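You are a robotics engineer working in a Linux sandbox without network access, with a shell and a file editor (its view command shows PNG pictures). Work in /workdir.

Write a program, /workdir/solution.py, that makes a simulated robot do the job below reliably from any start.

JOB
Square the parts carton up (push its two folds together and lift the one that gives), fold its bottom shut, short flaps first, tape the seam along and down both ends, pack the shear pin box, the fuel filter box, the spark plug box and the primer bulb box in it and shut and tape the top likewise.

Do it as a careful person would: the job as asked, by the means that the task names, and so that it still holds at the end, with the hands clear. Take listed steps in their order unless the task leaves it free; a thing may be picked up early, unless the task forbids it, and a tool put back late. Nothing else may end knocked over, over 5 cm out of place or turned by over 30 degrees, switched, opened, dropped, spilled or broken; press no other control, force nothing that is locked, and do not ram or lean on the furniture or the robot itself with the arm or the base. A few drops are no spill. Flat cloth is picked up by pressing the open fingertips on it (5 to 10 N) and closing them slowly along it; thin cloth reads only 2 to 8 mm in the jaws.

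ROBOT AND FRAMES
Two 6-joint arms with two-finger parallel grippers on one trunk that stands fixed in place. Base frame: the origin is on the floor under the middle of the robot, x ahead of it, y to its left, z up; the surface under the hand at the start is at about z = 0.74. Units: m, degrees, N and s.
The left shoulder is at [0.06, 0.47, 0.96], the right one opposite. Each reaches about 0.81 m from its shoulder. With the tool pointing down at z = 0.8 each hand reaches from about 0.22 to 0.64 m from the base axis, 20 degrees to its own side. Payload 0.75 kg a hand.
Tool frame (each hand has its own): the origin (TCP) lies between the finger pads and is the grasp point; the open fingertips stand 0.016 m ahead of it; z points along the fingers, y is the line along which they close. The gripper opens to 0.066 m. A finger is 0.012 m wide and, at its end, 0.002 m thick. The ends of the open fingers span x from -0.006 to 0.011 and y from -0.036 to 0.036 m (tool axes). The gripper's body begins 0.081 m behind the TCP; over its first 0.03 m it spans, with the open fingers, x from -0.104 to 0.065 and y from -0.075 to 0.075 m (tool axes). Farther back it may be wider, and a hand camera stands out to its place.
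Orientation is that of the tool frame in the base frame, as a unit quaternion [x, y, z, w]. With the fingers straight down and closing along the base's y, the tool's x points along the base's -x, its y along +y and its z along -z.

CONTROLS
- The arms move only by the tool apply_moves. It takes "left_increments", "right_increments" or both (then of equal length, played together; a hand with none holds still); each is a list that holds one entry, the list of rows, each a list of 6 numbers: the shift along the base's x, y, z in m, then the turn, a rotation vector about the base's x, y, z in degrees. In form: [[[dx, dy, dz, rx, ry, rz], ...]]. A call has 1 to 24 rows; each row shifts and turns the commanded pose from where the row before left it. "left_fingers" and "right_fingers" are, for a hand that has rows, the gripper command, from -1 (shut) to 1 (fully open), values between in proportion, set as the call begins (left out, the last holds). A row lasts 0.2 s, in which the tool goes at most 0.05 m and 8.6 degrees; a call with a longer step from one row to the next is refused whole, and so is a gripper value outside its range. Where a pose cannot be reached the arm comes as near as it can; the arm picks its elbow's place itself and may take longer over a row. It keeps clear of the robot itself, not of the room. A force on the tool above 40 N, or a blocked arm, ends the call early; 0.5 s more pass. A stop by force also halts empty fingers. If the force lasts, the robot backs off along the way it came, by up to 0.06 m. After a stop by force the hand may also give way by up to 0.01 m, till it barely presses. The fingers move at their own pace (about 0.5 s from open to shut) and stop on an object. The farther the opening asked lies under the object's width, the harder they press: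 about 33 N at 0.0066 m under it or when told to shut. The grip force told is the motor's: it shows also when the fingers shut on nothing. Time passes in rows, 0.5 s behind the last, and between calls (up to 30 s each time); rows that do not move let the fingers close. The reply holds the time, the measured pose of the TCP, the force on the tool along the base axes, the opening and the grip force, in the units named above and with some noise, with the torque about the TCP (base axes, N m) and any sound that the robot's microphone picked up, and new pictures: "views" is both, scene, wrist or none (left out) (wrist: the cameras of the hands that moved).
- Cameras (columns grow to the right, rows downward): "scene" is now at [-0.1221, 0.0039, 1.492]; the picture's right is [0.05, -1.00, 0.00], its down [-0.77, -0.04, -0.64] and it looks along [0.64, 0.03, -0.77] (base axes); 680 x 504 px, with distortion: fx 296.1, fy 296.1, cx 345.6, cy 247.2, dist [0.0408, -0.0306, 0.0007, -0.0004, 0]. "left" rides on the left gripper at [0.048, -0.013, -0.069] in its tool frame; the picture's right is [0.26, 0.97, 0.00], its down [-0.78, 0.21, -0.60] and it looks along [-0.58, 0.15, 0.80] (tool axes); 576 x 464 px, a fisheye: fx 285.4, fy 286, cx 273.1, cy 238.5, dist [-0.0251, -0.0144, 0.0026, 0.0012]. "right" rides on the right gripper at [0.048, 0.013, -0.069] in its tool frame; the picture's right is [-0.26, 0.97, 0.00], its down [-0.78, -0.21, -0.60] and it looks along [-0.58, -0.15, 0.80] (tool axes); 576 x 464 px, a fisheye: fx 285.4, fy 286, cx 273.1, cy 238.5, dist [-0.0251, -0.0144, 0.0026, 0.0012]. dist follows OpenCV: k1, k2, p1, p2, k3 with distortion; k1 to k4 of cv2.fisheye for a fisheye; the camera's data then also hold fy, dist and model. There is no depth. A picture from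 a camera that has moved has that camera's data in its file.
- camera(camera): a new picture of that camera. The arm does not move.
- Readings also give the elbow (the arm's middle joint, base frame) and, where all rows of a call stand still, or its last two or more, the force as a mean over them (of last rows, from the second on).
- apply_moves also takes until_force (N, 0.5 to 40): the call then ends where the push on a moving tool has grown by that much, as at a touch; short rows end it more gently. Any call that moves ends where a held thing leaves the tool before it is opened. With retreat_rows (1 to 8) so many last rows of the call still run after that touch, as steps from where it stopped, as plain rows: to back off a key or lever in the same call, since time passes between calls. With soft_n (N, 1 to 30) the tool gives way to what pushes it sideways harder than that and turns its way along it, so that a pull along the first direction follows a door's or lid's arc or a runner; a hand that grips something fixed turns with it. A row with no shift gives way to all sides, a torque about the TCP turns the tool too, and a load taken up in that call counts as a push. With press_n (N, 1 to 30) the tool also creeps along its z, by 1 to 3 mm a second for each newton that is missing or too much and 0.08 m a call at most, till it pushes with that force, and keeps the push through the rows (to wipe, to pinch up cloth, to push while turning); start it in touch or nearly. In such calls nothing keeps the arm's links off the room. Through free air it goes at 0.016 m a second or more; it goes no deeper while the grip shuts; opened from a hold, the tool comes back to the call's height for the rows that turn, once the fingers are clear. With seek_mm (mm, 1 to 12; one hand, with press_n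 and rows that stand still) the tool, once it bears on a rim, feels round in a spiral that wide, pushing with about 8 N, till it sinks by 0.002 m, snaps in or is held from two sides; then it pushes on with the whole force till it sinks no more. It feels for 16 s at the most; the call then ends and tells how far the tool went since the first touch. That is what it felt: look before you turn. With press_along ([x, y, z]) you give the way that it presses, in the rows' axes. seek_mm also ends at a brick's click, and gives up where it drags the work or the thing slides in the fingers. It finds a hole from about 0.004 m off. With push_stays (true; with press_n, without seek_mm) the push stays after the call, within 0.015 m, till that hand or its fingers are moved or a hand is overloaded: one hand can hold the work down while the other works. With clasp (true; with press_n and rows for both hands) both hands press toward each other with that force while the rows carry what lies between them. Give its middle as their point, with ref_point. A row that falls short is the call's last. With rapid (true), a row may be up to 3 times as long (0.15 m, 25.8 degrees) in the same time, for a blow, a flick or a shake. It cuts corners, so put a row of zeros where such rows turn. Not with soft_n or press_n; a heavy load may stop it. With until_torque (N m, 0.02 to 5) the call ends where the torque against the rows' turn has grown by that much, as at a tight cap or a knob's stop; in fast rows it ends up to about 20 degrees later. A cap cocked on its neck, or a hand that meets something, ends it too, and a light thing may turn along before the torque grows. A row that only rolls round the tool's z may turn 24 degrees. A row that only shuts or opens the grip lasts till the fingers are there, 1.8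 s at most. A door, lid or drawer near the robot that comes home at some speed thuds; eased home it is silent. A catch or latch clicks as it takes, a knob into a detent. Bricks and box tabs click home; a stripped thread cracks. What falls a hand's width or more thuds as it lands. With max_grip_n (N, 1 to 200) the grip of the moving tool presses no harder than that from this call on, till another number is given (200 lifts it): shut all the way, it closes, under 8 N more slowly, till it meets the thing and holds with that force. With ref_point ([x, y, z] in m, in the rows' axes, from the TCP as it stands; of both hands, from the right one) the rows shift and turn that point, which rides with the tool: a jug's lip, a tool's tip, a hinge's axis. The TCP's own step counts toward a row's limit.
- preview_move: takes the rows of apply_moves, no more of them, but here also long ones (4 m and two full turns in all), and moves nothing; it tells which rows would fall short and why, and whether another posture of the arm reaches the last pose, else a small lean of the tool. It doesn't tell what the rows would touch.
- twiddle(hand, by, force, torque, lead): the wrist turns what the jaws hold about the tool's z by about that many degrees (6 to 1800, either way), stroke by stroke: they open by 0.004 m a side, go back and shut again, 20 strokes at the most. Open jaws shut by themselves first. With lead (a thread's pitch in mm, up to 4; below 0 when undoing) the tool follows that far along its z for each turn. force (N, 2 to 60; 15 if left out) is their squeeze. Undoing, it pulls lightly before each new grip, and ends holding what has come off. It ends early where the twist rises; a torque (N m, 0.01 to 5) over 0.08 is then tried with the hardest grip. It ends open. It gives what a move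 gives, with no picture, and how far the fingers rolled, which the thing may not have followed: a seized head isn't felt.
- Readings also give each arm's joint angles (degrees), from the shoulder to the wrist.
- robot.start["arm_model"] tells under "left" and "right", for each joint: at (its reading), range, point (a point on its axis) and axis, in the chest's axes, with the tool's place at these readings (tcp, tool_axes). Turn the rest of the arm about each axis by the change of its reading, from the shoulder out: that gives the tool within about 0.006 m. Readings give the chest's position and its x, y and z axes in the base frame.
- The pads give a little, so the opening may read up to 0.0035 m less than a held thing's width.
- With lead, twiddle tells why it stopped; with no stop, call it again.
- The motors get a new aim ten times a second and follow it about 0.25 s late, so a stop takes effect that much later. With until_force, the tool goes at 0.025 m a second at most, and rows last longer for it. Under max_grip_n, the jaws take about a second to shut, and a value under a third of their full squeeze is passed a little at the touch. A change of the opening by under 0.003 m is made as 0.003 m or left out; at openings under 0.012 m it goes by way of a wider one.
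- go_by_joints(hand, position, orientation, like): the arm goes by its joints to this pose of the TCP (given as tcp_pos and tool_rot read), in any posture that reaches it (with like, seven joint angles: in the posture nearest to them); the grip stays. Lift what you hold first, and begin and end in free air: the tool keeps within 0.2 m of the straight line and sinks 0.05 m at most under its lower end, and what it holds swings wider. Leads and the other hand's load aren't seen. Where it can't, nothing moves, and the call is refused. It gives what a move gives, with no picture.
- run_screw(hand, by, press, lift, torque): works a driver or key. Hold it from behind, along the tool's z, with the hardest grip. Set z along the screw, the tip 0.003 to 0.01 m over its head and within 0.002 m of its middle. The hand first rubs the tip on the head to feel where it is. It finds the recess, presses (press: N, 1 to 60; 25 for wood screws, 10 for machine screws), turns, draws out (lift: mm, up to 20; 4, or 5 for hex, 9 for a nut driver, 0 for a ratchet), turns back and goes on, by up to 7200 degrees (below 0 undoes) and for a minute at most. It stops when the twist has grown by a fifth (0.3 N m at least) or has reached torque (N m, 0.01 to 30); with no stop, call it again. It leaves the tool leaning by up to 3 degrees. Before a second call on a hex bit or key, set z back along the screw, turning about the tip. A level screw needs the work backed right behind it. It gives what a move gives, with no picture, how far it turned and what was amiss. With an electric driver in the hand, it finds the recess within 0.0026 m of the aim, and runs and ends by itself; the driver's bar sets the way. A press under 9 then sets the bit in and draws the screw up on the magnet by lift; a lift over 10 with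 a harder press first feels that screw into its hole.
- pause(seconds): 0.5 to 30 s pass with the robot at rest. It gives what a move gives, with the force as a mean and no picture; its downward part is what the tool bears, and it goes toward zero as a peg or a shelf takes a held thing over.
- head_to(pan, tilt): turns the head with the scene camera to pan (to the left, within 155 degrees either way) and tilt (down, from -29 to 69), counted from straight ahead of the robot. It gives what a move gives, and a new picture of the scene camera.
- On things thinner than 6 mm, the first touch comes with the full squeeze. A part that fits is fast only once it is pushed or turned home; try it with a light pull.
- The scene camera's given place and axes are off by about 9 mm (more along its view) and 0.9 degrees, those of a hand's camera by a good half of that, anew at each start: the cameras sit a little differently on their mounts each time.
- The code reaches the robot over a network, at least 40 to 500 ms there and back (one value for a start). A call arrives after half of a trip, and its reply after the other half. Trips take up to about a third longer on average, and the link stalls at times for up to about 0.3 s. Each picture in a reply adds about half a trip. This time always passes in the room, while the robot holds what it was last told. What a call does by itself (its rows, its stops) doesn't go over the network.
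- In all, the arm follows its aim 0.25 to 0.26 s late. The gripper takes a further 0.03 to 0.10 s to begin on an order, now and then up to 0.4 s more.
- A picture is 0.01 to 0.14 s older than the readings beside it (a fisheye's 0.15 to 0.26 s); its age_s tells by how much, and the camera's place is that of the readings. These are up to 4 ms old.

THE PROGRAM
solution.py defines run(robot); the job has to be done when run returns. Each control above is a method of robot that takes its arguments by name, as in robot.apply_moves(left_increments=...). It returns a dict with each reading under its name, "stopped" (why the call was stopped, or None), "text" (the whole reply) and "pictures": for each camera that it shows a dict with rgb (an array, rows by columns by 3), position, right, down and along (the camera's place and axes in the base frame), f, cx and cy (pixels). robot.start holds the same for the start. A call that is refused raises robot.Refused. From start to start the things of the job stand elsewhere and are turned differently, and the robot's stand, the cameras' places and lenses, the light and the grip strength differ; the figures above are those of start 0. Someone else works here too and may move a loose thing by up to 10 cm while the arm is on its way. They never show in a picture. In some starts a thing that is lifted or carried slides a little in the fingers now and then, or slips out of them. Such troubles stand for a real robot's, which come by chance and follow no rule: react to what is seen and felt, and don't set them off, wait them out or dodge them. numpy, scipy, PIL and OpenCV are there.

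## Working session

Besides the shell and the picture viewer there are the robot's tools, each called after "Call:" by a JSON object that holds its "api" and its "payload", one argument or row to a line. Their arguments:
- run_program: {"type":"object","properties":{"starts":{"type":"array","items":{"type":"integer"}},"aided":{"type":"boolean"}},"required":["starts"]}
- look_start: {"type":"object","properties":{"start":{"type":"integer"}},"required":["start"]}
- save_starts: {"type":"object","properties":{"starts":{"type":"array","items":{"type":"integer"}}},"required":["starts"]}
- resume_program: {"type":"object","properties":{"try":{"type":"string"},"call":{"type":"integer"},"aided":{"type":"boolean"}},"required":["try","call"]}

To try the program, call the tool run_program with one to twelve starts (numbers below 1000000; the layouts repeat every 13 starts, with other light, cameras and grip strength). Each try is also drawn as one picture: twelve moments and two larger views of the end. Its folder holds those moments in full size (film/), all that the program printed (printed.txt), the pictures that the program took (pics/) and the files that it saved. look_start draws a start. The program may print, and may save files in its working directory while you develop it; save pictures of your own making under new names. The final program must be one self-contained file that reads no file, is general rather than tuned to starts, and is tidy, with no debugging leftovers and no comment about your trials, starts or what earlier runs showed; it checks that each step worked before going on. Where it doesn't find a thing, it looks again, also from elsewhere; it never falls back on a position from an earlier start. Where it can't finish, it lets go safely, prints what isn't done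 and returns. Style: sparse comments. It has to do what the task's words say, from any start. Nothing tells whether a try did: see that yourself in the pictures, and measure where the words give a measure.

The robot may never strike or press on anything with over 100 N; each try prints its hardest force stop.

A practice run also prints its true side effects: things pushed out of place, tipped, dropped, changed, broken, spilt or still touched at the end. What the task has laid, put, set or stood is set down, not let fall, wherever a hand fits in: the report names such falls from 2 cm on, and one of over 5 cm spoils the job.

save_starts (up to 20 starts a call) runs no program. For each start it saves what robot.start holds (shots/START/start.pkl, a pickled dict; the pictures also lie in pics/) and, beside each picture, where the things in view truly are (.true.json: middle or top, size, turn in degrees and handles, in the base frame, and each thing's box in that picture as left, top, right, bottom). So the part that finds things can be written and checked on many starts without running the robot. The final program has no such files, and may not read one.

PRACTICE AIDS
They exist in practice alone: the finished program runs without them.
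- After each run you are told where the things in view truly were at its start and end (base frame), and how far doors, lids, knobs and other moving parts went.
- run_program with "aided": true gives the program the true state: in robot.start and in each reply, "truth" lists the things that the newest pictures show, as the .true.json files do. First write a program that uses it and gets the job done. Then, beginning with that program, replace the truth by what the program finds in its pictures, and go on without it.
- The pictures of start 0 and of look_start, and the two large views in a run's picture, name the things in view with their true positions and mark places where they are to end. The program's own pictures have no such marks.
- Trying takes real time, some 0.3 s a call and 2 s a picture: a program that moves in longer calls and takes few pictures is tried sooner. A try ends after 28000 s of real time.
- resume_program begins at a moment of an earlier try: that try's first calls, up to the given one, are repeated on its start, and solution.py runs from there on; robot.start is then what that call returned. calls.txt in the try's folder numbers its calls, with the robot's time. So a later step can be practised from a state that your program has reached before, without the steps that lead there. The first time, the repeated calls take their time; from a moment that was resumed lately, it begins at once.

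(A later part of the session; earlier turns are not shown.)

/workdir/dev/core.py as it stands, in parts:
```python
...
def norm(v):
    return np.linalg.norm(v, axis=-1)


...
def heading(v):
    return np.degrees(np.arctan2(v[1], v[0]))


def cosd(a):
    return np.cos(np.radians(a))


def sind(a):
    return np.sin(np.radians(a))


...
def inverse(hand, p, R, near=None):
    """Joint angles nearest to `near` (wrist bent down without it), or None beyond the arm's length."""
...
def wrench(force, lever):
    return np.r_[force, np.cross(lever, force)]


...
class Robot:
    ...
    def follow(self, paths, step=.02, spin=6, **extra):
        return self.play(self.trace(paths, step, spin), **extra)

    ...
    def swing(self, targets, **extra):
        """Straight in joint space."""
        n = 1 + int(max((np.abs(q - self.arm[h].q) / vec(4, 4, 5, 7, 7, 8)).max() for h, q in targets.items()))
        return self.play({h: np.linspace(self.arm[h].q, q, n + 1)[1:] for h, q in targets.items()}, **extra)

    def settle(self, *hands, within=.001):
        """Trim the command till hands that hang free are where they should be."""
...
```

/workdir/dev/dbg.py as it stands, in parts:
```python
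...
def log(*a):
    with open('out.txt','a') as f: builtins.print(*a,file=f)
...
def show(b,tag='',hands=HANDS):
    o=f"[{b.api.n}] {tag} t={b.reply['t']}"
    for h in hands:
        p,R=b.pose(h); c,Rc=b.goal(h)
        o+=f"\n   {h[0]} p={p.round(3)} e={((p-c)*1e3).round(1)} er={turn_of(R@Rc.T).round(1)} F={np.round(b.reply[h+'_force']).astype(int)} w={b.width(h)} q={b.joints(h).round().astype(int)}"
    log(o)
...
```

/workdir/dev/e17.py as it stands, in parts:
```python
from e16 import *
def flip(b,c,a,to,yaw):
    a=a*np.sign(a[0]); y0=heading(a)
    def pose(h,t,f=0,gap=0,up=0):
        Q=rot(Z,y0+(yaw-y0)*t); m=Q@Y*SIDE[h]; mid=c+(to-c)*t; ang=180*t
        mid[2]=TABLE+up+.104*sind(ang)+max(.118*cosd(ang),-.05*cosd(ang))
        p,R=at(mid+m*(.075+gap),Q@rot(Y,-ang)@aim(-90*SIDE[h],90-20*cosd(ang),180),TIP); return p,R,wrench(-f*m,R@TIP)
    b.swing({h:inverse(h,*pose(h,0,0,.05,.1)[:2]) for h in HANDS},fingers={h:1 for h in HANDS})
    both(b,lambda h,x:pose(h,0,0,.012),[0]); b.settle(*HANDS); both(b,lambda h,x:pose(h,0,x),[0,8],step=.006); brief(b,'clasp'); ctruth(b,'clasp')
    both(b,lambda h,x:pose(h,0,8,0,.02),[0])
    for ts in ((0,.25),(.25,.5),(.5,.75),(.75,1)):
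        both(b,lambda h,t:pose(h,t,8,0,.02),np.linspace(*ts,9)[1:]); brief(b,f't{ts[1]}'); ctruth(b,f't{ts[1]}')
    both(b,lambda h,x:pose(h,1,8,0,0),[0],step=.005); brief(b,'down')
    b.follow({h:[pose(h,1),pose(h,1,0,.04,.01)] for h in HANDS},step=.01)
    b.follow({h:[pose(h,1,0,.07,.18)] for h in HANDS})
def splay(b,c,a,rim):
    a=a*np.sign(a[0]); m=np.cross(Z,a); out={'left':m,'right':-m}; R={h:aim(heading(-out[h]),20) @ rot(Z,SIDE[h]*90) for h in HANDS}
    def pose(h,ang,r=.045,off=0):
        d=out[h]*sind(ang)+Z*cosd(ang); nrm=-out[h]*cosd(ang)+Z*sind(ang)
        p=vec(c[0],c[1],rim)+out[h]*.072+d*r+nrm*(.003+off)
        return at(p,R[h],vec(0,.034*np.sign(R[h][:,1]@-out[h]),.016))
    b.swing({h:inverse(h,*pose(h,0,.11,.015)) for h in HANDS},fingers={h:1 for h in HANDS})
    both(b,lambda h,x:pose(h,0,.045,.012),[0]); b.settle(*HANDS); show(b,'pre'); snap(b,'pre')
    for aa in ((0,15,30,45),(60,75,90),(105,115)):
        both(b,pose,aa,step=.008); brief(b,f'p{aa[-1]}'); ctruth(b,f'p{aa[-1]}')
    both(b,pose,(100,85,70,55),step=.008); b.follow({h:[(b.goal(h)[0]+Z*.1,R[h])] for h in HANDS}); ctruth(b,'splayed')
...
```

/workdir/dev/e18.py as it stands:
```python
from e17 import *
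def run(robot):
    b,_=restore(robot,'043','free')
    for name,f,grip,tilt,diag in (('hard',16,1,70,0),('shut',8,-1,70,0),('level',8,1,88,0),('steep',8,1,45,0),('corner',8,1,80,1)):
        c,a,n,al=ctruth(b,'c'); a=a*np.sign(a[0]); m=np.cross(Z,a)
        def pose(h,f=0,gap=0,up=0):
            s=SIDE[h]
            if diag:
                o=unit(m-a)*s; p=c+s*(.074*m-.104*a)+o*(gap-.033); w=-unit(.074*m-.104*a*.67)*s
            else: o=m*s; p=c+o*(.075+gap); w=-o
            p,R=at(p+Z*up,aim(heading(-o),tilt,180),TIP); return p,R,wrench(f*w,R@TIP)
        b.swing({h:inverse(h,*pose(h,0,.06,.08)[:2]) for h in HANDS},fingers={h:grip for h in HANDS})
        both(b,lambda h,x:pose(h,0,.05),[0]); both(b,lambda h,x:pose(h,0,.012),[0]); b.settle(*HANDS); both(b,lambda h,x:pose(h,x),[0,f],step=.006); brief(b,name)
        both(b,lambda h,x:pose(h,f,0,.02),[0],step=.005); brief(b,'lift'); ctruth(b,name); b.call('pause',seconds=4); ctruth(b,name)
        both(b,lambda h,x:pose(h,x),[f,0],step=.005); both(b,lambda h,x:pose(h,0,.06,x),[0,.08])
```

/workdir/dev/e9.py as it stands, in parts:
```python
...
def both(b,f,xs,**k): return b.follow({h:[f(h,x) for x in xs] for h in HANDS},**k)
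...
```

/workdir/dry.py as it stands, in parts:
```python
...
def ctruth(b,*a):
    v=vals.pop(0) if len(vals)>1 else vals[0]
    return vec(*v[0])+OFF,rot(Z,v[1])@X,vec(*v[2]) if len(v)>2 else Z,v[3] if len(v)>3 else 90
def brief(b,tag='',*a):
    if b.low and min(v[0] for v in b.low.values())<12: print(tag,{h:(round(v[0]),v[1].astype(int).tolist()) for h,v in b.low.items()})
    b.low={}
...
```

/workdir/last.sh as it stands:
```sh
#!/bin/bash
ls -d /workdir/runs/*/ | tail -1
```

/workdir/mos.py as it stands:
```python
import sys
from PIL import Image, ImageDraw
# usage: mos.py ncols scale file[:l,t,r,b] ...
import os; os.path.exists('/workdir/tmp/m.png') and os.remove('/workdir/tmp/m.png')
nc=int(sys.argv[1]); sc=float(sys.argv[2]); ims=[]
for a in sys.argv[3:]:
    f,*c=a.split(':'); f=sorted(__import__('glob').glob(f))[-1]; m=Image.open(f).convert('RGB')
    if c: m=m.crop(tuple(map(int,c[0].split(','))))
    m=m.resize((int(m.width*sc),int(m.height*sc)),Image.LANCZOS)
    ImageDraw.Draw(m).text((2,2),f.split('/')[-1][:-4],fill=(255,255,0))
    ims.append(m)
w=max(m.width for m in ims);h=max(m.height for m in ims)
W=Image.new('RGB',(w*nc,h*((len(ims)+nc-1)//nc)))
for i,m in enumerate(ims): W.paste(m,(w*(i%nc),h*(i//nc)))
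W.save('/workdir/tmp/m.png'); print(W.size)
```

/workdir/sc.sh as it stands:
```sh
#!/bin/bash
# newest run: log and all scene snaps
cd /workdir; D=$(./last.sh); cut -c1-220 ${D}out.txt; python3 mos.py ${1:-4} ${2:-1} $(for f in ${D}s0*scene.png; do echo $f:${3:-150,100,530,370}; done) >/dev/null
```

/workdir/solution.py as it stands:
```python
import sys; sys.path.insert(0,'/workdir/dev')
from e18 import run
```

```bash
cd /workdir; ./sc.sh 4 1 | grep -v "bbf=.*bw="
```

```text
      carton [372 -60 859] a [-1.   -0.03  0.  ] n [0. 0. 1.] al 87.8
[280] hard l [374  24 869] e[ 0 -1  0] F[-2 20 -1] w66 | r [ 381 -156  869] e[1 0 0] F[ -1 -20  -2] w66
[281] lift l [375  24 889] e[ 1 -1  1] F[-1 18 -1] w66 | r [ 383 -156  889] e[2 0 1] F[  3 -17  -3] w66
      carton [371 -64 859] a [-1.   -0.04  0.  ] n [0. 0. 1.] al 87.8
      carton [371 -64 859] a [-1.   -0.04  0.  ] n [0. 0. 1.] al 87.8
      carton [371 -64 859] a [-1.   -0.04  0.  ] n [0. 0. 1.] al 87.8
[294] shut l [374  22 868] e[ 1  0 -1] F[-1 10 -2] w0 | r [ 381 -158  870] e[1 0 1] F[ 2 -9  0] w0
[295] lift l [375  21 890] e[2 0 1] F[ 2  8 -1] w0 | r [ 382 -159  889] e[2 0 0] F[  3 -10  -2] w0
      carton [372 -66 859] a [-1.   -0.05  0.  ] n [0. 0. 1.] al 87.8
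      carton [372 -66 859] a [-1.   -0.05  0.  ] n [0. 0. 1.] al 87.8
      carton [372 -66 859] a [-1.   -0.06  0.  ] n [0. 0. 1.] al 87.8
[306] level l [370  17 864] e[-1 -2  0] F[-2  5 -2] w66 | r [ 381 -159  863] e[-1  3 -1] F[ 0 -3  0] w66
[307] lift l [371  17 885] e[-1 -3  1] F[ 1  2 -3] w66 | r [ 381 -160  883] e[-1  2 -1] F[ 2 -4 -2] w66
      carton [373 -69 878] a [-0.99 -0.07 -0.08] n [-0.09 -0.02  1.  ] al 87.8
   [310] level bbf=90 btf=1 fbf=90 ftf=1 lw=88 rbf=90 rw=88
      carton [374 -69 875] a [-0.98 -0.07 -0.17] n [-0.17 -0.03  0.99] al 87.8
      carton [372 -68 859] a [-1.   -0.07  0.  ] n [0. 0. 1.] al 87.8
[317] steep l [375  15 872] e[ 4  2 -3] F[-5 16 -2] w66 | r [ 387 -164  873] e[ 4 -4 -2] F[  2 -12  -2] w66
[318] lift l [374  15 893] e[ 3  3 -2] F[-4 14 -2] w66 | r [ 386 -164  892] e[ 3 -4 -3] F[ -2 -12  -3] w66
      carton [372 -72 859] a [-1.   -0.08  0.  ] n [0. 0. 1.] al 87.8
      carton [372 -73 859] a [-1.   -0.08  0.  ] n [0. 0. 1.] al 87.8
      carton [372 -73 859] a [-1.   -0.08  0.  ] n [0. 0. 1.] al 87.8
```

```bash
cd /workdir
python3 - <<'E'
s=open('dev/e17.py').read()
i=s.index("def flip"); j=s.index("def splay")
s=s[:i]+'''def flip(b,c,a,to,yaw,f=11):
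    a=a*np.sign(a[0]); y0=heading(a); half=[.074]
    def pose(h,t,f=0,gap=0,up=0):
        Q=rot(Z,y0+(yaw-y0)*t); m=Q@Y*SIDE[h]; mid=c+(to-c)*t; ang=180*t; T=Q@rot(Y,-ang)
        mid[2]=TABLE+up+.104*sind(ang)+max(.118*cosd(ang),-.05*cosd(ang))
        p,R=at(mid+T@Z*.01+m*(half[0]+gap),T@aim(-90*SIDE[h],90+22*t,180)); return p,R,wrench(-f*m,R@EDGE)
    b.swing({h:inverse(h,*pose(h,0,0,.05,.1)[:2]) for h in HANDS},fingers={h:1 for h in HANDS})
    both(b,lambda h,x:pose(h,0,0,.012),[0]); b.settle(*HANDS); both(b,lambda h,x:pose(h,0,x),[0,f],step=.006); brief(b,'clasp')
    half[0]=norm(np.subtract(*[b.pose(h)[0]+b.pose(h)[1]@EDGE for h in HANDS]))/2; log(half); both(b,lambda h,x:pose(h,0,x),[f]); show(b,'clasp'); log(b.reply['left_wrist_torque'],b.reply['right_wrist_torque'])
    both(b,lambda h,x:pose(h,0,f,0,.02),[0]); ctruth(b,'lift')
    for ts in ((0,.25),(.25,.5),(.5,.75),(.75,1)):
        both(b,lambda h,t:pose(h,t,f,0,.02),np.linspace(*ts,9)[1:]); brief(b,f't{ts[1]}'); ctruth(b,f't{ts[1]}')
    both(b,lambda h,x:pose(h,1,f,0,0),[0],step=.005); brief(b,'down')
    b.follow({h:[pose(h,1),pose(h,1,0,.04,.01)] for h in HANDS},step=.01)
    b.follow({h:[pose(h,1,0,.07,.18)] for h in HANDS})
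'''+s[j:]
s=s.replace("aim(heading(-out[h]),20) @ rot(Z,SIDE[h]*90)","aim(heading(-out[h]),20,90)")
open('dev/e17.py','w').write(s)
E
python3 dry.py e17 "((.371,-.061,.859),182)" "((.371,-.061,.859),182)" "((.41,-.11,.79),0)" 2>&1 | tail -4; sed -i 's/from e[0-9a-z]* import/from e17 import/' solution.py
```

```text
  File "/workdir/dev/e17.py", line 10, in flip
    half[0]=norm(np.subtract(*[b.pose(h)[0]+b.pose(h)[1]@EDGE for h in HANDS]))/2; log(half); both(b,lambda h,x:pose(h,0,x),[f]); show(b,'clasp'); log(b.reply['left_wrist_torque'],b.reply['right_wrist_torque'])
                                                                                                                                                       ~~~~~~~^^^^^^^^^^^^^^^^^^^^^
KeyError: 'left_wrist_torque'
```

Call:
{"api": "resume_program", "payload": {
  "try": "043_start0",
  "call": 272,
  "aided": true
}}

```text
start 0: the program ran to its end; ended at 539 s after 40 calls; force stops 0; side effects: none; picture: runs/047_start0/film.png
truly, at the start (base frame, m): shear pin box middle [0.334, -0.263, 0.752], turned -90.0 degrees; parts carton inside top [0.304, 0.028, 0.813], turned -89.0 degrees; fuel filter box middle [0.548, 0.179, 0.758], turned 134.0 degrees; spark plug box middle [0.325, 0.206, 0.753], turned 172.0 degrees; primer bulb box middle [0.612, -0.16, 0.756], turned -104.0 degrees; parts carton back wall middle [0.348, -0.111, 0.751], turned to 178.0 degrees (shut 90.0, open 0.0); parts carton back bottom flap middle [0.264, -0.112, 0.751], turned to 0.0 degrees (shut 90.0, open 0.0); parts carton back top flap middle [0.431, -0.11, 0.751], turned to 0.0 degrees (shut 90.0, open 0.0); parts carton left wall middle [0.346, 0.059, 0.748], turned to 2.0 degrees (shut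 90.0, open 0.0); parts carton left bottom flap middle [0.266, 0.058, 0.748], turned to 0.0 degrees (shut 90.0, open 0.0); parts carton front bottom flap middle [0.262, 0.028, 0.742], turned to 0.0 degrees (shut 90.0, open 0.0); parts carton front top flap middle [0.43, 0.03, 0.742], turned to 0.0 degrees (shut 90.0, open 0.0); parts carton left top flap middle [0.426, 0.06, 0.748], turned to 0.0 degrees (shut 90.0, open 0.0); red tape gun middle [0.445, -0.406, 0.769], turned 10.0 degrees
truly, at the end (base frame, m): parts carton middle [0.392, -0.028, 0.79], turned 2.0 degrees; shear pin box middle [0.547, -0.242, 0.752], turned -90.0 degrees; parts carton inside top [0.395, -0.1, 0.748], turned 2.0 degrees; fuel filter box middle [0.548, 0.179, 0.758], turned 134.0 degrees; spark plug box middle [0.496, 0.326, 0.753], turned 172.0 degrees; primer bulb box middle [0.612, -0.16, 0.756], turned -104.0 degrees; parts carton front top flap middle [0.391, 0.0, 0.861], turned to -50.8 degrees (shut 90.0, open 0.0); parts carton back top flap middle [0.404, -0.2, 0.859], turned to -54.3 degrees (shut 90.0, open 0.0); parts carton right top flap middle [0.499, -0.096, 0.87], turned to 0.0 degrees (shut 90.0, open 0.0); parts carton back wall middle [0.403, -0.171, 0.79], turned to 92.2 degrees (shut 90.0, open 0.0); parts carton left top flap middle [0.295, -0.104, 0.87], turned to -0.0 degrees (shut 90.0, open 0.0); parts carton right wall middle [0.499, -0.096, 0.79], turned to 87.8 degrees (shut 90.0, open 0.0); parts carton front bottom flap middle [0.393, -0.064, 0.742], turned to 90.3 degrees (shut 90.0, open 0.0); parts carton left wall middle [0.295, -0.104, 0.79], turned to 87.8 degrees (shut 90.0, open 0.0); red tape gun middle [0.453, -0.406, 0.769], turned 11.0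 degrees; parts carton back bottom flap middle [0.401, -0.136, 0.742], turned to 90.3 degrees (shut 90.0, open 0.0)
truly, parts that move: parts carton back wall turns from 90 (shut) to 0 (open) degrees: 178 at the start, 92.2 to 178 on the way, 92.2 at the end; parts carton back bottom flap turns from 90 (shut) to 0 (open) degrees: 0 at the start, 0 to 90.3 on the way, 90.3 at the end; parts carton back top flap turns from 90 (shut) to 0 (open) degrees: 0 at the start, -103.9 to 0.8 on the way, -54.3 at the end; parts carton left wall turns from 90 (shut) to 0 (open) degrees: 2 at the start, 2 to 87.8 on the way, 87.8 at the end; parts carton left bottom flap turns from 90 (shut) to 0 (open) degrees: 0 at the start, 0 to 90 on the way, 90 at the end; parts carton front bottom flap turns from 90 (shut) to 0 (open) degrees: 0 at the start, 0 to 90.3 on the way, 90.3 at the end; parts carton front top flap turns from 90 (shut) to 0 (open) degrees: 0 at the start, -99.1 to 1 on the way, -50.8 at the end; parts carton left top flap turns from 90 (shut) to 0 (open) degrees: 0 at the start, 0 to 0 on the way, -0 at the end
```

```bash
cd /workdir; ./sc.sh 4 1
```

```text
   [273] c bbf=90 btf=1 bw=92 fbf=90 ftf=1 lw=88 rbf=90 rw=88
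      carton [372 -60 859] a [-1.   -0.03  0.  ] n [0. 0. 1.] al 87.8
[280] clasp l [373  22 877] e[-1 -2 -1] F[ 0  8 -3] w66 | r [ 381 -154  880] e[1 1 2] F[ 0 -9  0] w66
[np.float64(0.07216973007572444)]
[281] clasp t=489.9
   l p=[0.373 0.022 0.877] e=[-1.2 -0.5 -1. ] er=[-0.2  0.3  0.1] F=[-3 14 -1] w=0.066 q=[ 39  43 108 127  72  23]
   r p=[ 0.381 -0.154  0.88 ] e=[ 1.4 -0.3  1.8] er=[ 0.4 -0.3 -0.3] F=[ -1 -13   2] w=0.066 q=[ 20  39 119 107  84  21]
[-0.24, 0.01, 0.02] [0.09, 0.09, -0.1]
   [283] lift bbf=90 btf=1 bw=92 fbf=90 ftf=1 lw=88 rbf=90 rw=88
      carton [374 -64 876] a [-1.   -0.04  0.  ] n [0. 0. 1.] al 87.8
[284] t0.25 l [373  11 930] e[-1  0 -2] F[-1 12 -2] w66 | r [ 378 -165  931] e[-1  1 -1] F[ -2 -11  -2] w66
   [285] t0.25 bbf=90 btf=1 fbf=90 ftf=1 lbf=90 lw=88 rbf=90 rw=88
      carton [383 -74 918] a [-0.71 -0.02 -0.71] n [-0.7  -0.05  0.71] al 87.8
[286] t0.5 l [378  -1 866] e[-4 -2 -2] F[-7 15  0] w66 | r [ 383 -177  867] e[-2  0 -2] F[ -1 -12  -2] w66
   [287] t0.5 bbf=90 btf=1 bw=92 fbf=90 ftf=1 lbf=90 lw=88 rbf=90 rw=88
      carton [390 -85 865] a [-0.  0. -1.] n [-1.   -0.09  0.  ] al 87.8
[288] t0.75 l [395 -11 860] e[-2 -1 -5] F[-1 11 -3] w66 | r [ 398 -186  865] e[0 2 0] F[  1 -10   0] w66
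   [289] t0.75 bbf=90 btf=1 bw=92 fbf=90 ftf=1 lw=88 rbf=90 rw=88
      carton [399 -94 870] a [ 0.71  0.02 -0.71] n [-0.7 -0.1 -0.7] al 87.8
[290] t1 l [416 -23 807] e[ 1 -2  2] F[ 2  8 -2] w66 | r [ 415 -199  806] e[0 0 1] F[  0 -10  -2] w66
   [291] t1 bbf=90 btf=1 bw=92 fbf=90 ftf=1 lw=88 rbf=90 rw=88
      carton [ 400 -108  790] a [1.   0.01 0.  ] n [ 0.  0. -1.] al 87.8
[292] down l [413 -23 785] e[-2 -2  0] F[-3 12  0] w66 | r [ 415 -199  786] e[0 1 1] F[ -1 -12   1] w66
   [295] flipped bbf=90 btf=1 bw=92 fbf=90 ftf=1 lw=88 rw=88
      carton [ 400 -108  790] a [1.   0.01 0.  ] n [ 0.  0. -1.] al 87.8
CHECKPOINT flipped call 296
[301] pre t=524.5
   l p=[ 0.404 -0.018  0.891] e=[ 0.1  0.2 -0.3] er=[ 0.2 -0.   0. ] F=[-1  1 -2] w=0.066 q=[  51   43   59   14   63 -133]
   r p=[ 0.407 -0.208  0.89 ] e=[ 0.  -0.9 -0.5] er=[-0.1  0.3 -0.1] F=[3 1 1] w=0.066 q=[ 29  16 104  22  52  15]
   [302] pre bbf=90 btf=1 bw=92 fbf=90 ftf=1 lw=88 rbf=90 rw=88
[303] p45 l [396  17 883] e[ -7 -10   4] F[  2 -11  -1] w66 | r [ 405 -242  882] e[-2 10  3] F[1 8 1] w66
   [304] p45 bbf=90 btf=-40 bw=92 fbf=90 ftf=-23 lw=88 rbf=90 rw=88
      carton [ 396 -102  790] a [1.   0.04 0.  ] n [ 0.  0. -1.] al 87.8
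[305] p90 l [400  30 865] e[ -3 -12  16] F[-2 -3  8] w66 | r [ 407 -260  853] e[-1  7  4] F[1 6 4] w66
   [306] p90 bbf=90 btf=-81 bw=92 fbf=90 ftf=-55 lw=88 rbf=90 rw=88
      carton [ 396 -100  790] a [1.   0.04 0.  ] n [ 0.  0. -1.] al 87.8
[307] p115 l [403  33 842] e[ 0 -6 12] F[ 6 -9  8] w66 | r [ 408 -261  832] e[0 3 3] F[-1  0  3] w66
   [308] p115 bbf=90 btf=-104 bw=92 fbf=90 ftf=-99 rbf=90 rw=88
      carton [ 397 -101  790] a [1.   0.04 0.  ] n [ 0.  0. -1.] al 87.8
   [311] splayed bbf=90 btf=-54 bw=92 fbf=90 ftf=-51 lw=88 rbf=90 rw=88
      carton [ 397 -100  790] a [1.   0.04 0.  ] n [ 0.  0. -1.] al 87.8
CHECKPOINT splayed call 312
```

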